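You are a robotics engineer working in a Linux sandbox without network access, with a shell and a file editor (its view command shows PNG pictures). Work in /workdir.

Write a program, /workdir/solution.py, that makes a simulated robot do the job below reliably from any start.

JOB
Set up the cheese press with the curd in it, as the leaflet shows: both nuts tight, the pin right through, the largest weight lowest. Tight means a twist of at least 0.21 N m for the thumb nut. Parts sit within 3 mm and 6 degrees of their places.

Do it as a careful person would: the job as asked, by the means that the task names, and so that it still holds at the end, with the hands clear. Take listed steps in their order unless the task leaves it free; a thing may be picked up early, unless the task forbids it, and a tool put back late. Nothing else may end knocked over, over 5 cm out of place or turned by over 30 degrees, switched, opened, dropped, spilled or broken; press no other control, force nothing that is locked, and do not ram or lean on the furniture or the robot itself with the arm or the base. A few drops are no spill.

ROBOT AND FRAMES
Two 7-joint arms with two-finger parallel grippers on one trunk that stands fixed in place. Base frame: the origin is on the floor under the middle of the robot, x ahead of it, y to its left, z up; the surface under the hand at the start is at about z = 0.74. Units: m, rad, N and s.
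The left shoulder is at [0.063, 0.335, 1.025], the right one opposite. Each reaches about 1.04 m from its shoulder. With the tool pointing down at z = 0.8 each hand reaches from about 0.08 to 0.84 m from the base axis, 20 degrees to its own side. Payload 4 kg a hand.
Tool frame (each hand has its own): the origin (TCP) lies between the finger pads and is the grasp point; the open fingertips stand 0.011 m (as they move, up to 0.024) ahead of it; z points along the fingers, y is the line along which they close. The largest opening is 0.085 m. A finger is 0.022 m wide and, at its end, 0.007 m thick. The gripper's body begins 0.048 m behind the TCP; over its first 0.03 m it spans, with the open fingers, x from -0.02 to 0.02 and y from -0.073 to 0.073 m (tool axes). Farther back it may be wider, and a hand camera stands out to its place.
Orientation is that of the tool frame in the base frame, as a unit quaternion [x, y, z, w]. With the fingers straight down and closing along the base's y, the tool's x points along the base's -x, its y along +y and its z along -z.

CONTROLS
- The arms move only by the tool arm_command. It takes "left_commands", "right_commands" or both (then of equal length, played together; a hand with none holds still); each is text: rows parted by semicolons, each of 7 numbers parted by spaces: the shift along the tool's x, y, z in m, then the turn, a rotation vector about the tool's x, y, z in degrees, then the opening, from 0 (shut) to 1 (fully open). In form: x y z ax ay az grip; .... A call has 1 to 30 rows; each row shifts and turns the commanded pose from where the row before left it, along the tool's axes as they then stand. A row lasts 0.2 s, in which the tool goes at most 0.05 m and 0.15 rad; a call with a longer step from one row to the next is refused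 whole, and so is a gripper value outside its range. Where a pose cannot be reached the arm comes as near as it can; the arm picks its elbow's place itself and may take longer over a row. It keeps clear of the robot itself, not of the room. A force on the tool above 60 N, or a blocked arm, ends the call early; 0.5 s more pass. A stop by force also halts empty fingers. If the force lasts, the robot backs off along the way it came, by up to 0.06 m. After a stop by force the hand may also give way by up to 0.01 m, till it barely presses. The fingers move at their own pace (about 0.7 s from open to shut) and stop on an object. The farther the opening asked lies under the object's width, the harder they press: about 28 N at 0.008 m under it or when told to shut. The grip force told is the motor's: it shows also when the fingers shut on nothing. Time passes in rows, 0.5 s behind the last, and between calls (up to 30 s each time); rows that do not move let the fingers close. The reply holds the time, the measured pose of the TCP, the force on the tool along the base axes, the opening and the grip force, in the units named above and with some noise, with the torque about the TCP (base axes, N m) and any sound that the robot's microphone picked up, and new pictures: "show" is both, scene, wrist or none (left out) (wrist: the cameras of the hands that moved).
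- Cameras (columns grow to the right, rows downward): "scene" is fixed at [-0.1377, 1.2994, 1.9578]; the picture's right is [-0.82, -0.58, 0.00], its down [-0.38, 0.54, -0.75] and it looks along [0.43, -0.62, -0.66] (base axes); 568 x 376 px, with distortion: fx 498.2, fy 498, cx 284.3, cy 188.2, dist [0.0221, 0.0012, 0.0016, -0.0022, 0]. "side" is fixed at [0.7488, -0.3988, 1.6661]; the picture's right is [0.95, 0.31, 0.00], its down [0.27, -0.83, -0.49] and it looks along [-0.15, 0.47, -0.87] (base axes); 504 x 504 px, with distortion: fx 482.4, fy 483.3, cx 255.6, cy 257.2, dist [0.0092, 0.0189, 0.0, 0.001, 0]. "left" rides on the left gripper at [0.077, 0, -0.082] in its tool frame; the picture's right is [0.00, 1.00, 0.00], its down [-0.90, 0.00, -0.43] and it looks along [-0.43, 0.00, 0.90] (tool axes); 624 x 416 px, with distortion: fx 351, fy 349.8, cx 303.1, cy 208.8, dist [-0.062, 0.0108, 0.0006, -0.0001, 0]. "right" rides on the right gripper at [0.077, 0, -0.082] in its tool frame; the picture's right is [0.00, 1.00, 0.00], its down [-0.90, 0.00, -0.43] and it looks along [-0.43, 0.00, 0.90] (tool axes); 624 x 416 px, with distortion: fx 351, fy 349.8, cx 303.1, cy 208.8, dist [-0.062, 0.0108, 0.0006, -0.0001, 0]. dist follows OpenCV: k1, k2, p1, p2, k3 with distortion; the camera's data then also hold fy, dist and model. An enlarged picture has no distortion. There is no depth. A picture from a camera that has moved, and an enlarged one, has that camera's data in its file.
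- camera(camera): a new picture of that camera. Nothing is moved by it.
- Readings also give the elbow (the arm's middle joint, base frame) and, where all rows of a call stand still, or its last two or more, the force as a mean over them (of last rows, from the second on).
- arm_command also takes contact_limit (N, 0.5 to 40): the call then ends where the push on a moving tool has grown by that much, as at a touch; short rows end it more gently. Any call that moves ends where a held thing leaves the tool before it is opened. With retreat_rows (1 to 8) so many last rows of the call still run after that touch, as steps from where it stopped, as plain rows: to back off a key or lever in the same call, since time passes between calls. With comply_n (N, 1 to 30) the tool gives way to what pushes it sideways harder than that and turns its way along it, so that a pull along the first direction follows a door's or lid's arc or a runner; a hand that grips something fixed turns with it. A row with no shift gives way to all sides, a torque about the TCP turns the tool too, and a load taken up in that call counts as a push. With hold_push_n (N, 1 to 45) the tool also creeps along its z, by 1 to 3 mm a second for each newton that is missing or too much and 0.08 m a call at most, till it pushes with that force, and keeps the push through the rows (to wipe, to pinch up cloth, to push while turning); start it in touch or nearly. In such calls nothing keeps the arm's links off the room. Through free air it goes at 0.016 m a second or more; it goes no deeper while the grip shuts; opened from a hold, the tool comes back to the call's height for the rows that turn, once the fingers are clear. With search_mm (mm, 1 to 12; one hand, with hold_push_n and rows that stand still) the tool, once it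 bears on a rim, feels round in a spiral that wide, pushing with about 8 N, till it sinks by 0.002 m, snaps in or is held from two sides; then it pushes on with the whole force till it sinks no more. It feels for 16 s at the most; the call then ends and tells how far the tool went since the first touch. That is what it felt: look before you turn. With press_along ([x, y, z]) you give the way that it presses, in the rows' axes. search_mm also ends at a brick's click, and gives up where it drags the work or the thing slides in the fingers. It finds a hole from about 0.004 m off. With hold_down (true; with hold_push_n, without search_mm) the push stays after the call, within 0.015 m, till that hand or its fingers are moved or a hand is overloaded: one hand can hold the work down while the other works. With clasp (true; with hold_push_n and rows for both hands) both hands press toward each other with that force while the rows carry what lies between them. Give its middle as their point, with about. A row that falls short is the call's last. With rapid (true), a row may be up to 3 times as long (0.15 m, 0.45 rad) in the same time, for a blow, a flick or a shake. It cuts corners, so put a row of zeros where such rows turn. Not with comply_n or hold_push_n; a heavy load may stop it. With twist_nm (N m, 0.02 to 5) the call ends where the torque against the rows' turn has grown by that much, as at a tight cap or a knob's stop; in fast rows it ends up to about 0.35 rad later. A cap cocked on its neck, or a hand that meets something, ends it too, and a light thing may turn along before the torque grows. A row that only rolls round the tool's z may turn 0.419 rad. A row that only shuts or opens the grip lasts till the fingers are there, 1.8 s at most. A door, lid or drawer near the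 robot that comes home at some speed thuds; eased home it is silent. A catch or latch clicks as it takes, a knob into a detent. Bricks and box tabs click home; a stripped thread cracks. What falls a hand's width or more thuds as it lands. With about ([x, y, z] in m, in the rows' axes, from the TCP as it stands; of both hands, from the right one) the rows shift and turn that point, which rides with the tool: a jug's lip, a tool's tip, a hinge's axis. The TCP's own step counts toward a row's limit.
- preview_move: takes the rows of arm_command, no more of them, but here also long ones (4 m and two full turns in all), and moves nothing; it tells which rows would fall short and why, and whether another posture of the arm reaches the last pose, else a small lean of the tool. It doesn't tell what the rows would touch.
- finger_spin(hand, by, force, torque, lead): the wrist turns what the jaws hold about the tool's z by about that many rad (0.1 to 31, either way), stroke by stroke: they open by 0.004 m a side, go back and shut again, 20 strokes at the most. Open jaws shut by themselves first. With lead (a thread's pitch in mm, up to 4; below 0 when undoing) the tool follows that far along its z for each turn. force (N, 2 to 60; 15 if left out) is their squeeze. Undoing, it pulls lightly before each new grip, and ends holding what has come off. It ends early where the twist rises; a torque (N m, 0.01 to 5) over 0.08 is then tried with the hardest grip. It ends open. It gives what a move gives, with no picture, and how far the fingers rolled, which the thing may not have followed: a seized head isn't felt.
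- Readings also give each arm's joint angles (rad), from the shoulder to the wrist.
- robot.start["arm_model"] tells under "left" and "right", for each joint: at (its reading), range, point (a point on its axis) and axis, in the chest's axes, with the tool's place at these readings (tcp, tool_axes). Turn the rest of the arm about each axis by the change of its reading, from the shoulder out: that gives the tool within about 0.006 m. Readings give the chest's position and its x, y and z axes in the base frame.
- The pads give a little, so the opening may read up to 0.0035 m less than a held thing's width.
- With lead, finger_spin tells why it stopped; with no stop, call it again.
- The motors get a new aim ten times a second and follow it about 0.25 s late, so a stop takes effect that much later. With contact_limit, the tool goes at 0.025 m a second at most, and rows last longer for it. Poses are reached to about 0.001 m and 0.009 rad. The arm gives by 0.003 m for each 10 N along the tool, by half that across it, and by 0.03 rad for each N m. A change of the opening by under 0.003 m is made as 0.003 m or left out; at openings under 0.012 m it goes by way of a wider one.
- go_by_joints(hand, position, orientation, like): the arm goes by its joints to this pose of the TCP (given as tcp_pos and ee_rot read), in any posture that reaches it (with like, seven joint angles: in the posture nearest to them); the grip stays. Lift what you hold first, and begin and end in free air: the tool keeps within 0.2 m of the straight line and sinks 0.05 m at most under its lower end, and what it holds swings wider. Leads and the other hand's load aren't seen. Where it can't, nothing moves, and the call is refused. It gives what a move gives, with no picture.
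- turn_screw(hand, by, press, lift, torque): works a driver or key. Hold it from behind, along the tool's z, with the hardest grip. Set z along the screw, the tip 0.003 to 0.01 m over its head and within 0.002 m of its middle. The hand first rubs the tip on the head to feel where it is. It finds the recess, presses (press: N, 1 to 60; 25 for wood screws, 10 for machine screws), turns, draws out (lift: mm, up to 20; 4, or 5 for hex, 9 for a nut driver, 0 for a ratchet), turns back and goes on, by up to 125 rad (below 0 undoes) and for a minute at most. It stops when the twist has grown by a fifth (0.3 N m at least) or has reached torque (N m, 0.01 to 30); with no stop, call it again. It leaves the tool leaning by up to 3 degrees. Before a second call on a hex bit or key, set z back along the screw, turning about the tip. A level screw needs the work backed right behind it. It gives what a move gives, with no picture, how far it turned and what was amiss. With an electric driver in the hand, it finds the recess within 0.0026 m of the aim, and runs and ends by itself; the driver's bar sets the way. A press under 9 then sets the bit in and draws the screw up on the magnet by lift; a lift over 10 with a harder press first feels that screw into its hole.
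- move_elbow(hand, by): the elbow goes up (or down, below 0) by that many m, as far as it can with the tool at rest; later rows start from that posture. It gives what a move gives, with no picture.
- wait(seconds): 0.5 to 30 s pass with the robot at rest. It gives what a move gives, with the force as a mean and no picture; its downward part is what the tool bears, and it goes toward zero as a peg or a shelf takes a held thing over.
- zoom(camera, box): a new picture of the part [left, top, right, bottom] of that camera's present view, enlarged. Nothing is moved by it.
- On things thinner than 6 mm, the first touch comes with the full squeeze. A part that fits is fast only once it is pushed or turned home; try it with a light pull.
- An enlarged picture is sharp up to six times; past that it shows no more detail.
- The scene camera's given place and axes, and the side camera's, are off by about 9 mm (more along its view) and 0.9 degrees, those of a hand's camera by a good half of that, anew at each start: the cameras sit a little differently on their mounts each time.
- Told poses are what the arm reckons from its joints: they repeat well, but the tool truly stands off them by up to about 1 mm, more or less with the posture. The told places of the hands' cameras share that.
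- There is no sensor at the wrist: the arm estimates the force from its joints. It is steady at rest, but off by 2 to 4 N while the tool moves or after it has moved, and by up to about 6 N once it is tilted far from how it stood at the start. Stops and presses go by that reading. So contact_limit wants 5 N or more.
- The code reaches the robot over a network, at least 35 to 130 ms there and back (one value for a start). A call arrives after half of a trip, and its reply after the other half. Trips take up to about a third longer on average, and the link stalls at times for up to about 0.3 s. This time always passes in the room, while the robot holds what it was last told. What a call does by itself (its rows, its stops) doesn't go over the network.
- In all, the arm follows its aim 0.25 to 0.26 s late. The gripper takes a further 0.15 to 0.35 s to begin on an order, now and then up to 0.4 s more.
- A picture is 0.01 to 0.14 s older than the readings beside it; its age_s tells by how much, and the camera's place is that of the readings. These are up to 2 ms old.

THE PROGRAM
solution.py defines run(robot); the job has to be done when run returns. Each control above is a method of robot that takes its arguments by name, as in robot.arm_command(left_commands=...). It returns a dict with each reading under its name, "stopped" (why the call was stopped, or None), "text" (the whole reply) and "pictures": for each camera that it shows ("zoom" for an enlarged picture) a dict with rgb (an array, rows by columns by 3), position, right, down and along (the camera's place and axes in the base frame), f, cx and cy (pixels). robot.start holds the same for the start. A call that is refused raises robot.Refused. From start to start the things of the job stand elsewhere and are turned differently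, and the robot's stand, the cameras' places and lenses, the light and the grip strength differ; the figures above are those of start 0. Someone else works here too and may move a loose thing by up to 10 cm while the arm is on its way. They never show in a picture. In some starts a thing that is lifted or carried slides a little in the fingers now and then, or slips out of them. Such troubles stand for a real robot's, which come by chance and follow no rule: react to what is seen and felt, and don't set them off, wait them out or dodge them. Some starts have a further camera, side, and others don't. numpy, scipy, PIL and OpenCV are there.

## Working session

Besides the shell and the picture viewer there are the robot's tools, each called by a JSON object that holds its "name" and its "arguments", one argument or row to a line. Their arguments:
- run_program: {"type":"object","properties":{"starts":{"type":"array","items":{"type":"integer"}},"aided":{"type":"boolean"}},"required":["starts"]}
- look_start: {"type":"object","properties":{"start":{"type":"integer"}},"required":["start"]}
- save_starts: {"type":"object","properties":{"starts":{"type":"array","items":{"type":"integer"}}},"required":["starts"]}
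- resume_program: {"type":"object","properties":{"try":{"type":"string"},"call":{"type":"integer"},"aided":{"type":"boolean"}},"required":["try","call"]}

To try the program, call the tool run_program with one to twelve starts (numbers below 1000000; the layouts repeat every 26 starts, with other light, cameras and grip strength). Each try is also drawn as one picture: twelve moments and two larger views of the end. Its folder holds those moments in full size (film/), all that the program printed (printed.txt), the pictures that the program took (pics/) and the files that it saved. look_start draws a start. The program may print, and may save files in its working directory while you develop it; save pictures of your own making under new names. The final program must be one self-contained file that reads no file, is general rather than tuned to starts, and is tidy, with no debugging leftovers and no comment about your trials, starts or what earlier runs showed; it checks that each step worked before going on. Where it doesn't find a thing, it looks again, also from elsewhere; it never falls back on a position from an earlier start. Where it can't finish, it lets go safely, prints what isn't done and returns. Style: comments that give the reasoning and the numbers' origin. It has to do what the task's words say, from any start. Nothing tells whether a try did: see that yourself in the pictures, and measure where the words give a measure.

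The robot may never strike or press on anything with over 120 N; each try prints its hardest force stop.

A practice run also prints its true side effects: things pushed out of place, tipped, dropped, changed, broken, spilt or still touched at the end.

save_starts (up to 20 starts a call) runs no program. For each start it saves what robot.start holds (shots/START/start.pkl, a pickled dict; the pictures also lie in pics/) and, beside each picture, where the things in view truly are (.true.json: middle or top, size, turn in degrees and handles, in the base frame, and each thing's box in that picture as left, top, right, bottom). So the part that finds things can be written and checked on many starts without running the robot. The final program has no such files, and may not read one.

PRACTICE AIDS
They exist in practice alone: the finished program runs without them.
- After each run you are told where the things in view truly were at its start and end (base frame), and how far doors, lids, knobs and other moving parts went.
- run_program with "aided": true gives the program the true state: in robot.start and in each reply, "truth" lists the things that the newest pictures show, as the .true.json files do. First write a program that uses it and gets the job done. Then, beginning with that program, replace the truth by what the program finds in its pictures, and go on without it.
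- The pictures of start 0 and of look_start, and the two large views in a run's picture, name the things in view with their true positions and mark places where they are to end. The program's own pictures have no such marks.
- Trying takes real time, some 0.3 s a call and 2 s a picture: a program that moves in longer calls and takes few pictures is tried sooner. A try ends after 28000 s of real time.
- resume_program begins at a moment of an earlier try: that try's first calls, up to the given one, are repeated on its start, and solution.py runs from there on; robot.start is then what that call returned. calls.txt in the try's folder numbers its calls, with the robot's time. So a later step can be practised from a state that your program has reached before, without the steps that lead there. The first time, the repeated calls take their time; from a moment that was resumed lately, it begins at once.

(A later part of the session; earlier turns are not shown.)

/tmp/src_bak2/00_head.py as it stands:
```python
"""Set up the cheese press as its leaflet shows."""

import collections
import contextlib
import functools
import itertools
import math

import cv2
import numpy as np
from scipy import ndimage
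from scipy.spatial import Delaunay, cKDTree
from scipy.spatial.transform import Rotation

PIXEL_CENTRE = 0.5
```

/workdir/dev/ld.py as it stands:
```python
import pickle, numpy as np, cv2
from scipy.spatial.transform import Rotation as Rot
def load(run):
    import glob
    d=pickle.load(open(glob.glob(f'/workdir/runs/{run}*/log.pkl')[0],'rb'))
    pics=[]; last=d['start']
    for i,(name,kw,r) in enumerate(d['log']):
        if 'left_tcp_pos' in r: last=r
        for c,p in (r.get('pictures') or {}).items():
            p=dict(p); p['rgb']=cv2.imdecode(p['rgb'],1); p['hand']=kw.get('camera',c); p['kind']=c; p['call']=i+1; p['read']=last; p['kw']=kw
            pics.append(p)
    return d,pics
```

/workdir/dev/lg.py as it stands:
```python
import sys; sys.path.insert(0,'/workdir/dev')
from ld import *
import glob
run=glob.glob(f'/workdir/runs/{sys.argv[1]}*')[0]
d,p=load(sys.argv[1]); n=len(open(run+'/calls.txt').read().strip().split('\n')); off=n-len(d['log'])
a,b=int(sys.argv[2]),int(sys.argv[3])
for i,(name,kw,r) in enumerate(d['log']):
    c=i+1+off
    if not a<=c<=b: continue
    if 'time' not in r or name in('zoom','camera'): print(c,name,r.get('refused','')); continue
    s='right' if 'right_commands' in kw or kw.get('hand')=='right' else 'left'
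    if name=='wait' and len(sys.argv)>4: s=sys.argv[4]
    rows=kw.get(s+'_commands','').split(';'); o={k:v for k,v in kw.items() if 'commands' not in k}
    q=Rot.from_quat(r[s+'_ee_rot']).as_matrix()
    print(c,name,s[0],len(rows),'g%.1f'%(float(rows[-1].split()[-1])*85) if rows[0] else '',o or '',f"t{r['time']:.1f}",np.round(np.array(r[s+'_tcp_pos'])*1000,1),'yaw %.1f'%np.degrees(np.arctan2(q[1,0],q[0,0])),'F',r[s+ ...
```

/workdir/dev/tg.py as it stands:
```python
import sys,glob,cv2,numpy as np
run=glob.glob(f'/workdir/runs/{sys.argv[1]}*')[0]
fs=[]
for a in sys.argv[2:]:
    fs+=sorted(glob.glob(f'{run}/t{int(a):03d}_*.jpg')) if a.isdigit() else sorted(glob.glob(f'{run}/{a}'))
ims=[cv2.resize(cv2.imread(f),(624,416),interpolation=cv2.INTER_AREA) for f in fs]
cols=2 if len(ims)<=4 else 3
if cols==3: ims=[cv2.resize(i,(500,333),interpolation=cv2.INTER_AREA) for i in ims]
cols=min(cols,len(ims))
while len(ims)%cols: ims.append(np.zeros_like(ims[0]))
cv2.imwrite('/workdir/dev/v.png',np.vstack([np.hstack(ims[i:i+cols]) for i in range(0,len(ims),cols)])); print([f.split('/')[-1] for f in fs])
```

```bash
cd /workdir; python dev/tg.py 043_start20 't*_594_measure_arm*' 't*_641_measure*' 't*_643_*' 't*_647_*' 't*_650_*'; python dev/lg.py 043_start20 644 649 | cut -c1-200; grep -h "in pin\|true pin\|text pin\|text arm" runs/0[34]*/trace.txt | cut -c1-130
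```

```text
['t132_594_measure_arm.jpg', 't147_641_measure_rail.jpg', 't148_643_held_pin.jpg', 't149_647_held_pin.jpg', 't150_650_measure_rail.jpg', 't151_650_measure_pin.jpg']
644 arm_command l 4 g3.0  t1450.9 [614.8 197.8 932. ] yaw 3.6 F [0.1, -0.6, 0.8] T [0.08, 0.29, 0.12] w14.9 27.2  
645 arm_command l 2 g3.0  t1451.9 [614.  197.5 932. ] yaw 3.6 F [-0.7, -1.4, 0.3] T [0.2, 0.21, 0.14] w14.9 27.0  
646 arm_command l 15 g3.0 {'contact_limit': 7} t1455.5 [660.4 201.7 931.7] yaw 3.2 F [-1.9, 3.6, -0.2] T [-0.13, 0.02, -0.07] w14.9 26.8  
647 zoom 
648 arm_command l 1 g27.0  t1456.9 [660.2 200.5 932. ] yaw 3.0 F [-0.5, 0.0, -0.8] T [0.1, 0.02, -0.05] w26.8 0.1  
649 arm_command l 5 g27.0  t1458.5 [660.5 200.8 976.9] yaw 3.1 F [-0.9, -0.7, -1.8] T [0.39, 0.04, -0.09] w26.8 0.1  
#412 in pin: t 814 off [-0.8 -0.3 -0.2] [0.2 -0.2 -0.1] F [-2.0 -1.5 -0.4] w 14.9 sq 21  0.8
#413 true pin: t 814 off [0.3 -0.3 -0.2] [0.2 -0.1 -0.1] F [-2.0 -1.5 -0.4] w 14.9 sq 21 
#421 in pin: t 826 off [-0.9 0.3 -0.1] [-0.3 -0.0 0.1] F [-1.9 -1.4 -1.2] w 14.9 sq 28  0.9
#422 true pin: t 826 off [0.2 0.2 -0.1] [-0.4 0.9 0.1] F [-1.9 -1.4 -1.2] w 14.9 sq 28 
#523 text arm: off seat [ 1.7 -0.5  0. ]
#529 text arm: off seat [ 1.5 -0.5  0. ]
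#535 text arm: off seat [-1.  -0.6  0. ]
#578 in pin: t 1159 off [-1.1 0.1 -0.6] [-0.2 -0.0 0.3] F [-0.3 1.3 0.8] w 14.9 sq 22  1.1
#579 true pin: t 1159 off [-0.8 0.0 0.0] [0.1 -5.1 0.3] F [-0.3 1.3 0.8] w 14.9 sq 22 
#582 text pin: off seat [ 0.1 -0.7 -1.5]
#364 text arm: off seat [3.8 0.1 0. ]
#370 text arm: off seat [-0.1  0.4  0. ]
#413 in pin: t 810 off [-1.0 -0.4 -0.1] [0.1 0.1 -0.1] F [-5.4 0.2 -0.1] w 14.8 sq 43  1.0
#414 true pin: t 810 off [0.1 -0.5 -0.2] [0.1 0.6 -0.1] F [-5.4 0.2 -0.1] w 14.8 sq 43 
#417 text pin: off seat [ 0.3 -0.3 -1.8]
#615 text arm: off seat [3.4 0.2 0. ]
#622 text arm: off seat [-0.3 -0.7  0. ]
#663 in pin: t 1324 off [-0.7 -0.5 0.4] [-0.1 -0.2 -0.2] F [-7.1 -2.2 0.0] w 14.8 sq 43  0.6
#664 true pin: t 1324 off [0.2 -0.7 0.2] [-0.1 -0.1 -0.2] F [-7.1 -2.2 0.0] w 14.8 sq 43 
#667 text pin: off seat [-0.2 -0.3 -1.3]
#619 text arm: off seat [2.9 0.4 0. ]
#626 text arm: off seat [-1.   0.4  0. ]
#731 in pin: t 1783 off [-1.1 0.5 0.1] [0.4 -0.2 -0.0] F [-4.7 0.4 -0.7] w 14.9 sq 38  1.2
#732 true pin: t 1783 off [-0.2 0.2 -1.8] [0.4 -0.3 -0.0] F [-4.7 0.4 -0.7] w 14.9 sq 38 
#735 text pin: off seat [ 0.2 -0.3 -1.6]
#594 text arm: off seat [0.9 0.  0. ]
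#646 in pin: t 1456 off [-0.7 1.0 0.1] [-0.1 0.4 -0.1] F [-1.9 3.6 -0.2] w 14.9 sq 27  0.6
#647 true pin: t 1456 off [0.4 1.1 0.9] [-0.0 -0.4 -0.1] F [-1.9 3.6 -0.2] w 14.9 sq 27 
#650 text pin: off seat [-2.8  1.7 -0.7]
#380 text arm: off seat [ 2.  -0.5  0. ]
#386 text arm: off seat [-0.1 -0.   0. ]
#432 in pin: t 940 off [-0.6 -1.0 -0.0] [0.1 -0.1 0.3] F [-2.5 0.4 -0.7] w 14.9 sq 31 stopped in row 15  1.0
#433 true pin: t 940 off [0.3 -0.5 0.0] [0.1 -0.1 0.3] F [-2.5 0.4 -0.7] w 14.9 sq 31 stopped in row 15 
#436 text pin: off seat [-0.2 -0.3 -1.6]
#463 text arm: off seat [-1.3  0.6  0. ]
#508 in pin: t 1127 off [-1.2 -0.1 -0.2] [0.1 0.3 0.1] F [-4.2 1.2 1.3] w 14.8 sq 40  1.2
#509 true pin: t 1127 off [0.0 -0.0 -0.2] [0.1 1.2 0.1] F [-4.2 1.2 1.3] w 14.8 sq 40 
#512 text pin: off seat [-0.  -0.4 -1.6]
#402 text arm: off seat [ 1.6 -0.5  0. ]
#408 text arm: off seat [-0.4 -0.2  0. ]
#455 in pin: t 1070 off [-0.8 -0.3 -0.1] [-0.1 0.3 0.0] F [-2.4 1.6 0.2] w 14.8 sq 35  0.8
#456 true pin: t 1070 off [0.1 -0.2 -0.1] [-0.1 0.2 0.0] F [-2.4 1.6 0.2] w 14.8 sq 35 
#459 text pin: off seat [ 0.2 -0.5 -2. ]
```

View /workdir/dev/v.png

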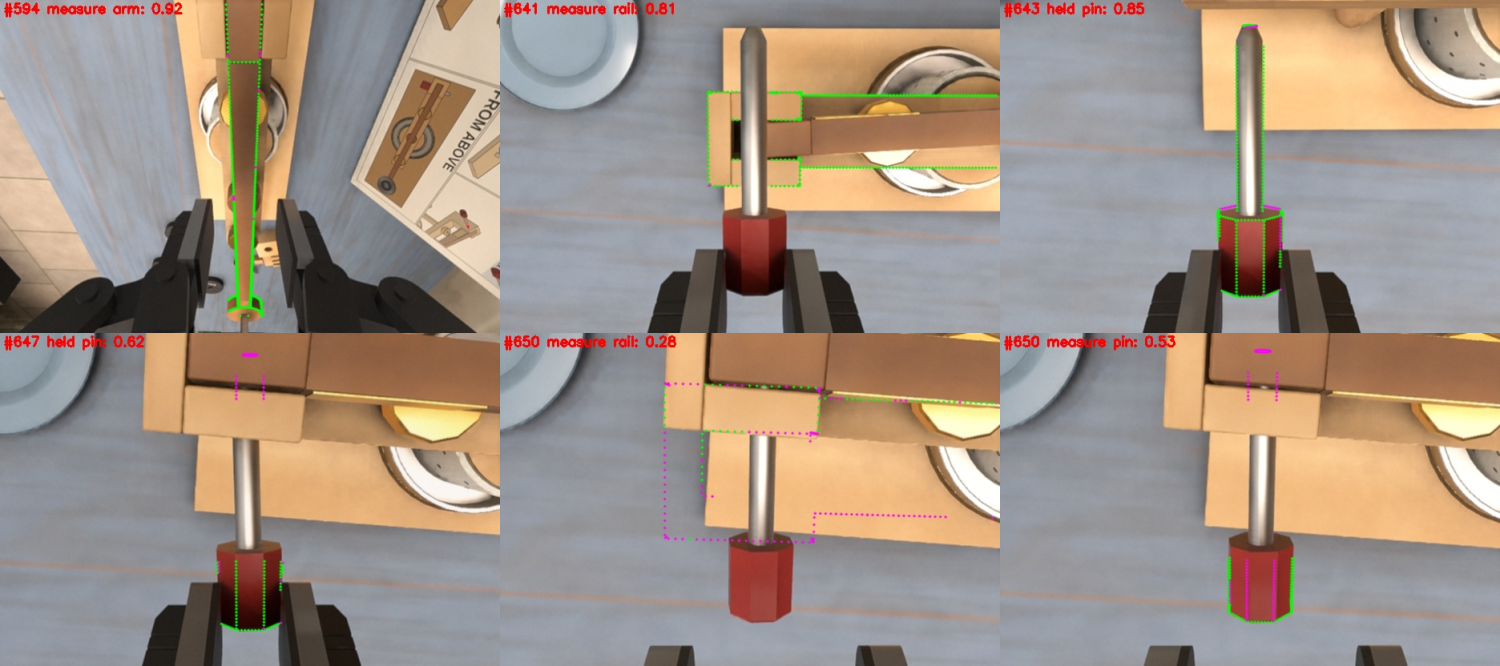

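```bash
cd /workdir; ls; wc -l src/*.py; cat src/00_head.py src/10_geometry.py
```

```text
__pycache__
dev
pics
runs
shots
solution.py
src
start0
   17 src/00_head.py
  224 src/10_geometry.py
  192 src/20_parts.py
  290 src/30_vision.py
  256 src/40_hand.py
  114 src/50_plan.py
  292 src/60_bench.py
   98 src/65_nuts.py
  341 src/70_job.py
   12 src/80_run.py
 1836 total
"""Set up the cheese press as its leaflet shows."""

import collections
import contextlib
import copy
import functools
import itertools
import math

import cv2
import numpy as np
from scipy import ndimage
from scipy.spatial import Delaunay, cKDTree
from scipy.spatial.transform import Rotation

PIXEL_CENTRE = 0.5

# ---------------------------------------------------------------- frames

MM = 0.001
DEG = math.pi / 180
X, Y, Z = np.eye(3)


def unit(v):
    v = np.asarray(v, float)
    return v / np.linalg.norm(v, axis=-1, keepdims=True)


def frame(origin=(0, 0, 0), turn=None):
    """4 x 4 pose from an origin and a rotation matrix."""
    pose = np.eye(4)
    pose[:3, 3] = origin
    if turn is not None:
        pose[:3, :3] = turn
    return pose


def spin(vector):
    """Rotation matrix of a rotation vector."""
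    return cv2.Rodrigues(np.asarray(vector, float))[0]


def turn_of(matrix):
    """Rotation vector of a rotation matrix."""
    return Rotation.from_matrix(matrix[:3, :3]).as_rotvec()


def level(origin, yaw=0.0):
    """Pose of an upright thing."""
    return frame(origin, spin(Z * yaw))


def yaw_of(pose):
    return math.atan2(pose[1, 0], pose[0, 0])


def tilt_of(pose):
    return math.acos(min(1.0, max(-1.0, pose[2, 2])))


def upright(pose):
    """Whether a thing's z is within about 5 degrees of the vertical, either way up."""
    return abs(pose[2, 2]) > 0.995


def wrap(angle, period=2 * math.pi):
    return (angle + period / 2) % period - period / 2


def inverse(pose):
    return frame(-pose[:3, :3].T @ pose[:3, 3], pose[:3, :3].T)


def apply(pose, points):
    return np.asarray(points) @ pose[:3, :3].T + pose[:3, 3]


def shifted(pose, by):
    return frame(pose[:3, 3] + by, pose[:3, :3])


def turned(pose, vector, pivot):
    turn = spin(vector)
    return frame(pivot + turn @ (pose[:3, 3] - pivot), turn @ pose[:3, :3])


def gap(a, b):
    """Distance between the origins of two poses."""
    return float(np.linalg.norm(a[:3, 3] - b[:3, 3]))


# ---------------------------------------------------------------- shapes

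class Shape:
    """A part as boxes and rods, for hiding and clearance, and as the edges that show in a picture.

    It is built in millimetres and answers in metres.
    """

    def __init__(self, step=1.5, squash=1.0):
        self.step, self.scale = step, np.array([1, squash, 1])  # a soft part looks narrower between the pads
        self.boxes, self.rods, self.sides = [], [], []
        self.points, self.tangents = np.zeros((0, 3)), np.zeros((0, 3))

    def _add(self, points, tangents):
        self.points = np.vstack([self.points, points * MM])
        self.tangents = np.vstack([self.tangents, np.broadcast_to(tangents, points.shape)])
        return self

    def _shares(self, length, least):
        count = max(least, round(length / self.step + 0.013))
        return (np.arange(count)[:, None] + 0.5) / count

    def line(self, *corners):
        corners = np.array(corners, float)
        for a, b in zip(corners, corners[1:]):
            self._add(a + self._shares(np.linalg.norm(b - a), 2) * (b - a), unit(b - a))
        return self

    def ring(self, centre, radius, axis=2):
        u, v = np.eye(3)[(axis + 1) % 3], np.eye(3)[(axis + 2) % 3]
        angle = 2 * math.pi * self._shares(2 * math.pi * radius, 24)
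        cos, sin = np.cos(angle), np.sin(angle)
        return self._add(np.array(centre, float) + radius * (cos * u + sin * v), cos * v - sin * u)

    def box(self, xs, ys, zs, edges=True):
        spans = np.sort(np.array([xs, ys, zs], float))
        self.boxes.append((spans.mean(1) * MM, np.diff(spans)[:, 0] / 2 * MM))
        if edges:
            for axis in range(3):
                for u, v in itertools.product(spans[(axis + 1) % 3], spans[(axis + 2) % 3]):
                    self.line(*(np.roll([end, u, v], axis) for end in spans[axis]))
        return self

    def rod(self, span, radius, at=(0, 0), axis=2, bore=0.0, bevel=(0, 0), edges=True):
        """A cylinder or tube along an axis. A bevel of None leaves that end's rim out of the edges."""
        def on_axis(along):
            return np.roll([along, at[0], at[1]], axis).astype(float)

        self.rods.append((on_axis(np.mean(span)) * MM, axis, (span[1] - span[0]) / 2 * MM, radius * MM, bore * MM))
        if edges:
            low, high = span[0] + (bevel[0] or 0), span[1] - (bevel[1] or 0)
            for end, shoulder, cut in zip(span, (low, high), bevel):
                if cut is not None:
                    self.ring(on_axis(shoulder), radius, axis)
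                if cut:
                    self.ring(on_axis(end), radius - cut, axis)
            spine = on_axis(low) + self._shares(high - low, 2) * (on_axis(high) - on_axis(low))
            self.sides.append((spine * MM, np.eye(3)[axis], radius * MM))
        return self

    def wires(self):
        """Points along the edges of all solids, for telling how near they come to another shape."""
        wire = Shape(4)
        for centre, half in self.boxes:
            spans = np.c_[centre - half, centre + half] / MM
            wire.box(*spans)._add(np.array(list(itertools.product(*spans))), X)
        for centre, axis, half, radius, _ in self.rods:
            for along in np.linspace(-half, half, 2 + int(half / (5 * MM))):
                wire.ring((centre + along * np.eye(3)[axis]) / MM, radius / MM, axis)
        return wire.points

    def middle(self):
        return (self.wires.max(0) + self.wires.min(0)) / 2

    def half(self):
        return self.wires.max(0) - self.middle

    def edges(self, eye):
        """Points and tangents of all edges, with the rods' outlines as seen from eye (own frame)."""
        points, tangents = [self.points], [self.tangents]
        for spine, axis, radius in self.sides:
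            out = eye / self.scale - spine[0]
            out -= axis * (out @ axis)
            far = max(np.linalg.norm(out), radius * 1.001)
            cos = radius / far
            for sign in (-1, 1):
                offset = radius * (cos * out + sign * math.sqrt(1 - cos * cos) * np.cross(axis, out)) / far
                points.append(spine + offset)
                tangents.append(np.broadcast_to(axis, spine.shape))
        return np.vstack(points) * self.scale, np.vstack(tangents) * self.scale

    def hides(self, eye, points, shrink):
        """Which of the points lie behind the solids, shrunk so that their own surface stays visible."""
        eye, rays = eye / self.scale, (points - eye) / self.scale
        rays = np.where(np.abs(rays) < 1e-9, 1e-9, rays)
        hidden = np.zeros(len(points), bool)
        for centre, half in self.boxes:
            half = np.maximum(half - shrink, 1e-5)
            a, b = (centre - half - eye) / rays, (centre + half - eye) / rays
            hidden |= np.maximum(np.minimum(a, b).max(1), 0) < np.minimum(np.maximum(a, b).min(1), 1)
        for centre, axis, half, radius, bore in self.rods:
            start, across = eye - centre, [k for k in range(3) if k != axis]
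            half = max(half - shrink, 1e-5)
            a, b = (-half - start[axis]) / rays[:, axis], (half - start[axis]) / rays[:, axis]
            speed = (rays[:, across] ** 2).sum(1)
            middle = -(rays[:, across] @ start[across]) / speed
            miss = start[across] @ start[across] - middle ** 2 * speed
            chord = np.sqrt(np.maximum((radius - shrink) ** 2 - miss, 0) / speed)
            enter = np.maximum(np.maximum(np.minimum(a, b), middle - chord), 0)
            leave = np.minimum(np.minimum(np.maximum(a, b), middle + chord), 1)
            hit = enter < leave
            if bore:
                chord = np.sqrt(np.maximum((bore + shrink) ** 2 - miss, 0) / speed)
                hit &= (enter < middle - chord) | (leave > middle + chord)
            hidden |= hit
        return hidden

    def distance(self, points):
        """Signed distance of points (own frame) from the solids."""
        def outside(excess):
            return np.linalg.norm(np.maximum(excess, 0), axis=1) + np.minimum(excess.max(1), 0)

        best = np.full(len(points), np.inf)
        for centre, half in self.boxes:
            best = np.minimum(best, outside(np.abs(points - centre) - half))
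        for centre, axis, half, radius, bore in self.rods:
            local = points - centre
            out = np.linalg.norm(np.delete(local, axis, 1), axis=1)
            radial = np.maximum(out - radius, bore - out) if bore else out - radius
            best = np.minimum(best, outside(np.c_[radial, np.abs(local[:, axis]) - half]))
        return best


def clearance(shape, pose, others, enough):
    """How near a shape comes to other things, pairs of shape and pose; no more than enough is told."""
    least = enough
    for other, place in others:
        relative = inverse(place) @ pose
        apart = np.abs(apply(relative, shape.middle) - other.middle) - np.abs(relative[:3, :3]) @ shape.half - other.half
        if apart.max() < enough:
            for a, b, into in ((shape, other, relative), (other, shape, inverse(relative))):
                points = apply(into, a.wires)
                points = points[(np.abs(points - b.middle) < b.half + enough).all(1)]
                if len(points):
                    least = min(least, b.distance(points).min())
    return least
```

```bash
cd /workdir; cat src/20_parts.py
```

```text
# ---------------------------------------------------------------- parts

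# All sizes are in millimetres, measured on close pictures of the parts. Each part's frame has z up
# from its underside as it stands in the finished press.

TABLE = 0.74


def base_shape():
    """Origin under the recess; the long end, over which the weights hang, is +x."""
    shape = Shape(2).box((-140, 180), (-60, 60), (0, 20)).ring((0, 0, 20), 49.5).ring((0, 0, 18.5), 48)
    for x in (-64, 64):
        shape.rod((20, 115), 9, at=(x, 0)).rod((115, 145), 4, at=(x, 0), bevel=(None, 0.5))
    return shape


def rail_shape():
    """Origin under the plunger's hole; the fork is at -x."""
    end, back, front, slot, floor = -137, -129.2, -105.3, 6.75, 40.2
    shape = Shape().box((end, 82), (-16, 16), (0, 14), edges=False)
    shape.box((end, front), (-16, 16), (0, floor), edges=False).box((end, back), (-16, 16), (0, 65), edges=False)
    for side in (-1, 1):
        y, inner = side * 16, side * slot
        shape.box((end, front), (inner, y), (0, 65), edges=False)
        shape.line((end, y, 0), (82, y, 0), (82, y, 14), (front, y, 14), (front, y, 65), (end, y, 65), (end, y, 0))
        shape.line((front, y, 65), (front, inner, 65), (back, inner, 65), (back, 0, 65))
        shape.line((front, inner, 65), (front, inner, floor), (front, 0, floor))
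        shape.ring((side * 64, 0, 14), 5.77).ring((-117.3, y, 53), 4.76, axis=1)
    for x, z in ((end, 0), (end, 65), (82, 0), (82, 14), (front, 14)):
        shape.line((x, -16, z), (x, 16, z))
    return shape.ring((0, 0, 14), 7.8)


def arm_shape():
    """Origin under the eye; it tapers toward the pan with its peg at +x."""
    shape = Shape().box((-11.5, 12.4), (-6, 6), (0, 24), edges=False).box((12.4, 267.5), (-6, 6), (0, 12), edges=False)
    for share in (0.125, 0.375, 0.625, 0.875):
        shape.box((12.4, 12.4 + 223 * share), (-6, 6), (0, 24 - 12 * share), edges=False)
    for y in (-6, 6):
        shape.line((250, y, 0), (-11.5, y, 0), (-11.5, y, 24), (12.4, y, 24), (236, y, 12), (250, y, 12))
        shape.ring((0, y, 12), 4.77, axis=1)
    for x, z in ((-11.5, 0), (-11.5, 24), (12.4, 24)):
        shape.line((x, -6, z), (x, 6, z))
    return shape.rod((0, 12), 18, at=(267.5, 0)).rod((12, 58), 4, at=(267.5, 0), bevel=(None, 1.5))


def polygon(sides, radius, phase=0.0):
    angles = (np.arange(sides + 1) + phase) * 2 * math.pi / sides
    return list(zip(radius * np.cos(angles), radius * np.sin(angles)))


def pin_shape():
    """Origin where the shaft leaves the eight-sided head; the shaft points along z."""
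    shape = Shape(0.8).rod((0, 38), 3, bevel=(None, None)).rod((-18, 0), 7.5, edges=False).ring((0, 0, 42), 1.5)
    corners = polygon(8, 7.5 / math.cos(math.pi / 8), 0.5)
    for z in (-18, 0):
        shape.line(*[(x, y, z) for x, y in corners])
    for x, y in corners[:-1]:
        shape.line((x, y, -18), (x, y, 0))
    return shape


def nut_shape():
    """A many-sided head on a collar. Its corners stand little over its flats, so it is drawn round."""
    shape = Shape(0.8).rod((4.8, 14), 13.7, bore=4.4, bevel=(0, 0.8)).rod((0, 4.8), 8, bore=4.4, bevel=(0, None))
    return shape.ring((0, 0, 14), 4.9).ring((0, 0, 0), 4.9)


def curd_shape(width=56):
    return Shape(1, width / 56).rod((0, 42), 28, bevel=(3, 3))


def weight_shape(radius):
    return Shape(1).rod((0, 12), radius, bore=4.75, bevel=(1.2, 1.2)).ring((0, 0, 12), 6.25).ring((0, 0, 10.5), 4.75)


def card_shape():
    """The leaflet, an A3 sheet on a board; origin at its lower edge, x up the sheet."""
    shape = Shape(4).box((0, 297), (-210, 210), (-10, 0), edges=False)
    return shape.line((297, -210, 0), (0, -210, 0), (0, 210, 0), (297, 210, 0))


def holder_shape():
    """A wooden stand with a socket and a cradle for the pin. It is not needed, but is in the way."""
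    shape = Shape().box((-50, -10), (-12, 28), (0, 26)).ring((-30, 8, 26), 7).box((-10, 50), (-12, 28), (0, 8))
    shape.box((10, 40), (6, 28), (8, 17)).box((19, 31), (-28, -12), (0, 12.5))
    return shape.box((17, 21), (6, 28), (17, 22)).box((29, 33), (6, 28), (17, 22))


SHAPES = {
    "leaflet": card_shape(),
    "holder": holder_shape(),
    "saucer": Shape(2).rod((0, 5), 45, edges=False).rod((5, 14), 55, bore=40, bevel=(None, 0)),
    "base": base_shape(),
    "dish": (Shape(1).rod((0, 18), 47, bore=44.4).ring((0, 0, 18), 44.4)
             .rod((4, 9), 29.3, bevel=(0, 2.2)).rod((0, 4), 44.4, edges=False)),
    "mould": Shape(1).rod((0, 58), 33.5, bore=30).ring((0, 0, 58), 31).ring((0, 0, 57), 30),
    "curd": curd_shape(),
    "follower": Shape(1).rod((0, 12), 29).rod((12, 28), 13, bevel=(0, 1)),
    "rail": rail_shape(),
    "first nut": nut_shape(),
    "second nut": nut_shape(),
    "plunger": Shape(1).rod((0, 48), 6, bevel=(0, None)).rod((48, 62), 12, bevel=(0, 1)),
    "arm": arm_shape(),
    "pin": pin_shape(),
    "large weight": weight_shape(27),
    "middle weight": weight_shape(22.5),
    "small weight": weight_shape(18.5),
}
ROUND = set(SHAPES) - {"leaflet", "holder", "base", "rail", "arm"}  # their turn about their own z does not matter


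class Hold:
    """A way to pinch a part. Lengths are given in millimetres and kept in metres, directions in the part's frame.

    width  its size between the pads, which close along line
    spots  where it may be pinched, the best first
    dip    how far beyond a spot the fingertips may reach in the direction down
    lean   how far the tool may lean from down about the closing line, in degrees
    play   the room between it and each open pad
    aside  how far a leaning pad may be moved sideways for its lower corner to cover the spot
    sides  where the hand's camera may be: 1 is the part's -x side and -1 the other
    """

    def __init__(self, width, spots, dip, lean=45, play=8, aside=6, sides=(1,), line=Y, down=-Z):
        self.width, self.spots, self.dip, self.aside = width * MM, np.array(spots) * MM, dip * MM, aside * MM
        self.leans = [angle * DEG for angle in np.arange(-180, 180, 7.5) if abs(angle) <= lean]
        self.opening = min(width + 2 * play, 85) * MM
        self.sides, self.line, self.down = sides, line, down


class Part:
    """Where a part belongs and how it gets there. Lengths are given in millimetres and kept in metres.

    on, seat  the thing that locates it, and its origin's place in that thing's frame
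    depth     how far it slides along way, a direction of its own, from the first possible touch to its seat
    marks     the points of that thing which have to be seen for aiming
    holds     the first is for putting it in, the others only for moving it or turning it over
    early     how far short of its seat the fingers let go
    """

    def __init__(self, on, seat, depth, marks, *holds, early=0, turn=None, way=-Z):
        self.on, self.seat, self.depth = on, frame(np.array(seat) * MM, turn), depth * MM
        self.marks, self.holds, self.early, self.way = np.array(marks) * MM, holds, early * MM, way


def circle(radius, z, x=0):
    return [(x + u, v, z) for u, v in polygon(8, radius)[:-1]]


def nut(x):
    return Part("base", (x, 0, 129), 16, circle(4, 145, x), Hold(27.4, [(0, 0, 9.4)], 7, play=6, aside=0),
                Hold(27.4, [(0, 0, 9.4)], 7, lean=180, play=6, aside=10), early=6)


def weight(radius, below):
    return Part("arm", (267.5, 0, 12 + below), 46 - below, circle(4, 58, 267.5), Hold(2 * radius, [(0, 0, 6)], 3.7))


# In the leaflet's order.
PARTS = {
    # The dish is wider than the jaws open, so it is taken by its wall.
    "dish": Part("base", (0, 0, 15), 5, circle(49.5, 20), Hold(4, [(0, 45, 14)], 6, lean=20, play=5, sides=(1, -1))),
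    "mould": Part("dish", (0, 0, 4), 5, circle(29.3, 9), Hold(67, [(0, 0, 43), (0, 0, 51)], 8, play=5),
                  Hold(67, [(0, 0, 35)], 15, lean=100, play=5),
                  Hold(58, [(-27, 0, 29)], 14, lean=20, play=5, sides=(1, -1), line=Z, down=X)),
    "curd": Part("mould", (0, 0, 5), 53, circle(31, 58), Hold(56, [(0, 0, 34)], 6, lean=25),
                 Hold(56, [(0, 0, 24)], 18, lean=100), early=27),
    "follower": Part("mould", (0, 0, 47), 11, circle(31, 58), Hold(26, [(0, 0, 20)], 6),
                     Hold(58, [(0, 0, 6)], 9, lean=180, play=6)),
    # The fork puts the rail's centre of mass near x = -56, and it would block a camera on its side.
    "rail": Part("base", (0, 0, 115), 30, circle(4, 145, -64) + circle(4, 145, 64),
                 Hold(32, [(-48, 0, 7), (-32, 0, 7), (-64, 0, 7)], 4.7, sides=(-1,)),
                 Hold(31.7, [(-121, 0, 49)], 20, lean=100, play=6, sides=(1, -1), line=X)),
    "first nut": nut(-64),
    "second nut": nut(64),
    "plunger": Part("rail", (0, 0, -21), 35, circle(7.8, 14), Hold(24, [(0, 0, 55)], 11, lean=55),
                    Hold(12, [(0, 0, 20), (0, 0, 32)], 18, lean=180, play=6)),
    "arm": Part("rail", (-117.3, 0, 41), 24, [(x, y, 65) for x in (-129, -106) for y in (-7, 7)],
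                Hold(12, [(66, 0, 10), (80, 0, 10), (110, 0, 10), (150, 0, 10)], 7.5, lean=55),
                Hold(8, [(267.5, 0, 40)], 20, lean=120, play=6, sides=(1, -1), line=X)),
    # The pin goes in from the side with the label, with the pads behind the face of its head. Where its
    # head cannot be got at, it is first moved by its shaft or by its two ends.
    "pin": Part("rail", (-117.3, -16, 53), 42, [(x, y, 65) for x in (-137, -106) for y in (-16, 16)],
                Hold(15, [(0, 0, -13.5), (0, 0, -18), (0, 0, -21.5)], 5.3, play=6, aside=0, sides=(1, -1), down=X),
                Hold(6, [(0, 0, 15), (0, 0, 22), (0, 0, 29)], 5.3, play=4, aside=0, sides=(1, -1), down=X),
                Hold(60, [(0, 0, 12)], 5.3, play=5, aside=5, sides=(1, -1), line=Z, down=X),
                turn=np.c_[-Z, -X, Y], way=Z),
    "large weight": weight(27, 0),
    "middle weight": weight(22.5, 12),
    "small weight": weight(18.5, 24),
}
```

```bash
cd /workdir; cat src/30_vision.py
```

```text
# ---------------------------------------------------------------- pictures

def in_sight(eye, points, things, margin):
    """Which points are not hidden from an eye by things that are thickened by a margin."""
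    seen = np.ones(len(points), bool)
    rays = unit(points - eye)
    for shape, pose in things:
        toward = apply(pose, shape.middle) - eye
        near = seen & (np.linalg.norm(np.cross(rays, toward), axis=1) < np.linalg.norm(shape.half) + 3 * MM)
        if near.any():
            back = inverse(pose)
            seen[near] = ~shape.hides(apply(back, eye), apply(back, points[near]), -margin)
    return seen


class View:
    """One picture, freed of distortion, with the pose of its camera and the edges found in it."""

    BINS = 8  # directions into which edges are sorted for a search

    def __init__(self, picture, pose):
        self.pose, self.back, self.eye = pose, inverse(pose), pose[:3, 3]
        self.f = float(picture["f"])
        self.centre = np.array([picture["cx"], picture["cy"]], float) - PIXEL_CENTRE
        rgb = np.ascontiguousarray(picture["rgb"])
        if picture.get("dist") is not None:
            def matrix(fy):
                return np.array([[self.f, 0, self.centre[0]], [0, fy, self.centre[1]], [0, 0, 1]])

            rgb = cv2.undistort(rgb, matrix(picture.get("fy", self.f)), np.array(picture["dist"], float),
                                None, matrix(self.f))
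        self.rgb = rgb
        self.size = np.array(rgb.shape[1::-1])
        self.screens = []  # (shape, pose) of things that hide a part of the picture

    def project(self, points):
        local = apply(self.back, points)
        return self.centre + self.f * local[..., :2] / np.maximum(local[..., 2:], 1e-3)

    def onto(self, pixels, height):
        """Where the rays of these pixels meet a level plane."""
        rays = np.c_[(pixels - self.centre) / self.f, np.ones(len(pixels))] @ self.pose[:3, :3].T
        return self.eye + rays * (height - self.eye[2]) / np.minimum(rays[:, 2:], -1e-3)

    def inside(self, pixels, border=3):
        return ((pixels >= border) & (pixels <= self.size - 1 - border)).all(-1)

    def shows(self, points, others=(), margin=0.3 * MM):
        """Which points are in the picture and not behind the hand or one of the other things."""
        return self.inside(self.project(points)) & in_sight(self.eye, points, [*self.screens, *others], margin)

    def edgels(self):
        """Places (to a fraction of a pixel), normal angles and strengths of the colour edges."""
        smooth = cv2.GaussianBlur(self.rgb.astype(np.float32), (0, 0), 0.9)
        gx, gy = (cv2.Scharr(smooth, -1, *order, scale=1 / 32) for order in ((1, 0), (0, 1)))
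        xx, yy, xy = (gx * gx).sum(2), (gy * gy).sum(2), (gx * gy).sum(2)
        strength = np.sqrt((xx + yy + np.hypot(xx - yy, 2 * xy)) / 2)
        angle = np.arctan2(2 * xy, xx - yy) / 2
        nx, ny = np.cos(angle), np.sin(angle)
        u, v = np.meshgrid(*(np.arange(n, dtype=np.float32) for n in self.size))
        ahead, behind = (cv2.remap(strength, u + k * nx, v + k * ny, cv2.INTER_LINEAR) for k in (1, -1))
        # The median strength is that of grain and noise; a real edge stands well above it.
        ridge = (strength > max(2.5, 3.5 * np.median(strength))) & (strength >= ahead) & (strength > behind)
        a, b, s = ahead[ridge], behind[ridge], strength[ridge]
        offset = (a - b) / (2 * (2 * s - a - b))
        return np.c_[u[ridge] + offset * nx[ridge], v[ridge] + offset * ny[ridge]], angle[ridge], s

    @staticmethod
    def key(pixels, angles):
        """Search key in which 10 degrees between two edges count like 1.4 pixels."""
        return np.c_[pixels, 4 * np.cos(2 * angles), 4 * np.sin(2 * angles)]

    def tree(self):
        return cKDTree(self.key(*self.edgels[:2]))

    def distances(self):
        """For each direction, every pixel's distance from the nearest edge that runs that way."""
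        places, angles, _ = self.edgels
        cells = np.clip(np.rint(places).astype(int), 0, self.size - 1)
        maps = []
        for k in range(self.BINS):
            empty = np.ones(self.rgb.shape[:2], np.uint8)
            chosen = cells[np.abs(wrap(angles - k * math.pi / self.BINS, math.pi)) < math.pi / self.BINS]
            empty[chosen[:, 1], chosen[:, 0]] = 0
            maps.append(np.pad(cv2.distanceTransform(empty, cv2.DIST_L2, 5)[1:-1, 1:-1], 1, constant_values=99))
        return np.array(maps)


def outline(view, shape, pose, others=()):
    """The shape's visible edge points, their pixels and the angles of their normals in the picture."""
    eye = apply(inverse(pose), view.eye)
    points, tangents = shape.edges(eye)
    keep = ~shape.hides(eye, points, 0.35 * MM)
    points, tangents = apply(pose, points[keep]), tangents[keep] @ pose[:3, :3].T
    keep = view.shows(points, others)
    points, tangents = points[keep], tangents[keep]
    pixels = view.project(points)
    along = view.project(points + 1e-4 * tangents) - pixels
    return points, pixels, np.arctan2(along[:, 0], -along[:, 1])


class Freedom:
    """The ways in which a pose may differ from a guess: shifts along and turns about given axes."""

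    def __init__(self, shifts, turns=(), pivot=(0, 0, 0)):
        """shifts and turns are vectors as long as the largest difference expected; pivot is in the part."""
        self.shifts = np.array([*shifts, *(0 * X for _ in turns)], float)
        self.turns = np.array([*(0 * X for _ in shifts), *turns], float)
        self.pivot = np.array(pivot, float)

    def moved(self, pose, amounts):
        return shifted(turned(pose, amounts @ self.turns, apply(pose, self.pivot)), amounts @ self.shifts)

    def flow(self, view, pose, points):
        """How each point's pixel moves with each freedom: points x 2 x freedoms."""
        arms = points - apply(pose, self.pivot)
        steps = self.shifts + np.cross(self.turns, arms[:, None])
        return (view.project(points[:, None] + 1e-3 * steps) - view.project(points)[:, None]).transpose(0, 2, 1) * 1e3


def search(sights, pose, freedom, others=(), keep=3):
    """Try a grid over the whole freedom and return the few amounts of it that lie best on the pictures' edges."""
    outlines = [(view, *outline(view, shape, pose, others)) for view, shape in sights]
    share = min(1.0, 260 / max(1, sum(len(points) for _, points, _, _ in outlines)))  # a sample of the points will do
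    data = []
    for view, points, pixels, angles in outlines:
        pick = np.linspace(0, len(points) - 1, int(len(points) * share)).astype(int)
        if len(pick):
            bins = np.rint(angles[pick] * View.BINS / math.pi).astype(int) % View.BINS
            data.append((view, pixels[pick], bins, freedom.flow(view, pose, points[pick])))
    if not data:
        return []
    reach = np.sqrt(np.mean(np.concatenate([(flow ** 2).sum(1) for *_, flow in data]), 0))

    def scores(amounts, tolerance):
        total = np.zeros(len(amounts))
        for view, pixels, bins, flow in data:
            u, v = (np.clip(np.rint(pixels[:, k] + amounts @ flow[:, k].T), 0, view.size[k] - 1).astype(np.int32)
                    for k in (0, 1))
            total += np.maximum(1 - view.distances[bins, v, u] / tolerance, 0).sum(1)
        return total

    def grid(axes):
        return np.stack(np.meshgrid(*axes, indexing="ij"), -1).reshape(-1, len(axes))

    step = 1.5
    while np.prod(2 * np.ceil(reach / step) + 1) > 12000:
        step *= 1.15
    amounts = grid([np.linspace(-1, 1, 2 * int(math.ceil(r / step)) + 1) for r in reach])
    score = scores(amounts, 1.5 + step)
    found = []
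    for _ in range(4 * keep):
        best, size = amounts[np.argmax(score)], step
        score[(np.abs((amounts - best) * reach) < 1.6 * step).all(1)] = -1
        while size > 0.8:
            size /= 1.6
            near = best + grid([[0, -1, 1]] * len(reach)) * size / np.maximum(reach, size)
            best = near[np.argmax(scores(near, 1.5 + size))]
        found.append(best)
    found = np.array(found)
    return found[np.argsort(-scores(found, 2.0))[:keep]]


def matches(view, pixels, angles):
    """Offsets along the normals to the nearest edges that run the same way, and the distances to them."""
    far, index = view.tree.query(view.key(pixels, angles))
    normals = np.c_[np.cos(angles), np.sin(angles)]
    return ((view.edgels[0][index] - pixels) * normals).sum(1), far, normals


Fit = collections.namedtuple("Fit", "pose support seen")


def refine(sights, pose, freedom, others=(), tolerances=(4, 3, 2, 1.5, 1.2, 1.2), start=0.0):
    """Pull the outline onto the nearest edges. The support is the share of it that then lies on one."""
    total = np.zeros(len(freedom.shifts)) + start
    pose, support, seen = freedom.moved(pose, total), 0.0, 0
    for tolerance in tolerances:
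        # A weak pull toward the guess keeps in place what the pictures leave open.
        normal, right = np.eye(len(total)) * 0.5, -0.5 * total
        support, seen = 0.0, 0
        for view, shape in sights:
            points, pixels, angles = outline(view, shape, pose, others)
            if not len(points) or not len(view.edgels[0]):
                continue
            offsets, far, normals = matches(view, pixels, angles)
            # The shapes are true to about a third of a millimetre, which in a close picture is several pixels.
            slack = max(1.0, 0.33 * MM * view.f / np.linalg.norm(points[0] - view.eye))
            reach = max(tolerance, 1.2 * slack)
            weights = (far < reach + 2) / (1 + (2 * offsets / reach) ** 2) ** 2
            slopes = np.einsum("nk,nkf->nf", normals, freedom.flow(view, pose, points))
            normal += slopes.T @ (slopes * weights[:, None])
            right += slopes.T @ (offsets * weights)
            support += np.sum((far < slack + 2) * np.clip(1.5 - np.abs(offsets) / slack, 0, 1))
            seen += len(points)
        amounts = np.linalg.solve(normal, right)
        total += amounts
        pose = freedom.moved(pose, amounts)
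    return Fit(pose, support / max(seen, 1), seen)


def locate(sights, pose, freedom, others=(), keep=3):
    """The pose within the freedom that the pictures support best; sights are pairs of view and shape."""
    fits = [refine(sights, pose, freedom, others, start=start) for start in search(sights, pose, freedom, others, keep)]
    return max(fits, key=lambda fit: fit.support * math.sqrt(fit.seen), default=Fit(pose, 0.0, 0))


def unexplained(view, known):
    """A copy of a picture without the edges of the hand, of known things and of what the leaflet shows."""
    pixels, angles, strengths = view.edgels
    places = view.onto(pixels, TABLE)
    printed = [(shape, pose) for shape, pose in known if shape is SHAPES["leaflet"]]
    keep = view.shows(places, (), 2.5 * MM) & in_sight(view.eye, places, printed, 10 * MM)
    for shape, pose in known:
        points, *edges = outline(view, shape, pose)
        if len(points):
            reach = 1.5 + 1.5 * MM * view.f / np.linalg.norm(points[0] - view.eye)
            keep &= cKDTree(view.key(*edges)).query(view.key(pixels, angles), distance_upper_bound=reach)[0] > reach
    rest = copy.copy(view)
    for derived in ("tree", "distances"):
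        vars(rest).pop(derived, None)
    rest.edgels = pixels[keep], angles[keep], strengths[keep]
    return rest


def rate(views, shape, pose, others):
    """How well pictures support a pose. Those from far apart disagree by a millimetre or two, so each may shift it."""
    fits = [refine([(view, shape)], pose, Freedom([X * MM, Y * MM]), others, (2, 1.5, 1.2)) for view in views]
    seen = sum(fit.seen for fit in fits)
    return Fit(pose, sum(fit.support * fit.seen for fit in fits) / (seen + 60), seen)


def best_of(fits):
    return max(fits, key=lambda fit: fit.support, default=Fit(None, 0.0, 0))


def red_spot(views):
    """Where on the table the pin's head is. Nothing else has more red in it than green and blue together."""
    places = []
    for view in views:
        red, green, blue = cv2.split(cv2.GaussianBlur(view.rgb.astype(np.float32), (0, 0), 1.2))
        _, _, stats, centres = cv2.connectedComponentsWithStats((red > 1.05 * (green + blue + 20)).astype(np.uint8))
        places += [(size, view.onto(centre[None], TABLE + 12 * MM)[0]) for size, centre in zip(stats[1:, 4], centres[1:])]
    # The leaflet shows it too, but smaller and in a different place from each eye.
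    return max((place for size, place in places if size > 15), default=None,
               key=lambda place: sum(size for size, other in places if np.linalg.norm(other - place) < 0.02))


def votes(views, shape, rest, area, any_turn, count):
    """Poses within an area of the table for which the most edges vote.

    rest is the thing's pose as it lies anywhere. Every piece of edge in a picture is taken in turn
    for every level edge of the shape, which gives the thing's turn and place.
    """
    cell, turns = 3 * MM, 1 if any_turn else 120
    rest = shifted(rest, -apply(rest, shape.middle) * [1, 1, 0])
    eye = apply(inverse(rest), Z * (TABLE + 0.44))
    points, tangents = shape.edges(eye)
    keep = ~shape.hides(eye, points, 0.35 * MM) & (np.abs(tangents @ rest[2, :3]) < 0.5)
    points, tangents = apply(rest, points[keep]), tangents[keep] @ rest[:3, :3].T
    if any_turn:  # one point stands for each ring
        rings = np.rint(np.c_[np.hypot(points[:, 0], points[:, 1]), points[:, 2]] / (0.5 * MM))
        pick = np.unique(rings, axis=0, return_index=True)[1]
    else:
        pick = np.linspace(0, len(points) - 1, 80).astype(int)
    low = np.array(area[0])
    size = (turns, *np.ceil((area[1] - low) / cell).astype(int))
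    ballots = []
    for view in views:
        pixels, angles, _ = (values[view.edgels[2] > 9] for values in view.edgels)  # wood grain is weaker
        ahead = pixels + np.c_[-np.sin(angles), np.cos(angles)]
        for point, tangent in zip(points[pick], tangents[pick]):
            places = view.onto(pixels, point[2])
            along = view.onto(ahead, point[2]) - places
            yaws = np.arctan2(along[:, 1], along[:, 0]) - math.atan2(tangent[1], tangent[0])
            for yaw in (yaws, yaws + math.pi):
                arm = np.exp(1j * yaw) * complex(*point[:2])
                cells = np.c_[np.rint(yaw * turns / (2 * math.pi)) % turns,
                              (places[:, :2] - np.c_[arm.real, arm.imag] - low) // cell].astype(int)
                ballots.append(np.ravel_multi_index(cells[((cells >= 0) & (cells < size)).all(1)].T, size))
    tally = np.bincount(np.concatenate(ballots), minlength=np.prod(size)).reshape(size).astype(np.float32)
    tally = ndimage.gaussian_filter(tally, (0.6, 0.7, 0.7), mode=("wrap", "constant", "constant"), truncate=2)
    best, best_turn = tally.max(0), tally.argmax(0)
    peaks = np.argwhere((best == ndimage.maximum_filter(best, 7)) & (best > 0))
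    peaks = peaks[np.argsort(-best[tuple(peaks.T)])[:count]]
    return [level([*(low + (peak + 0.5) * cell), 0], best_turn[tuple(peak)] * 2 * math.pi / turns) @ rest
            for peak in peaks]
```

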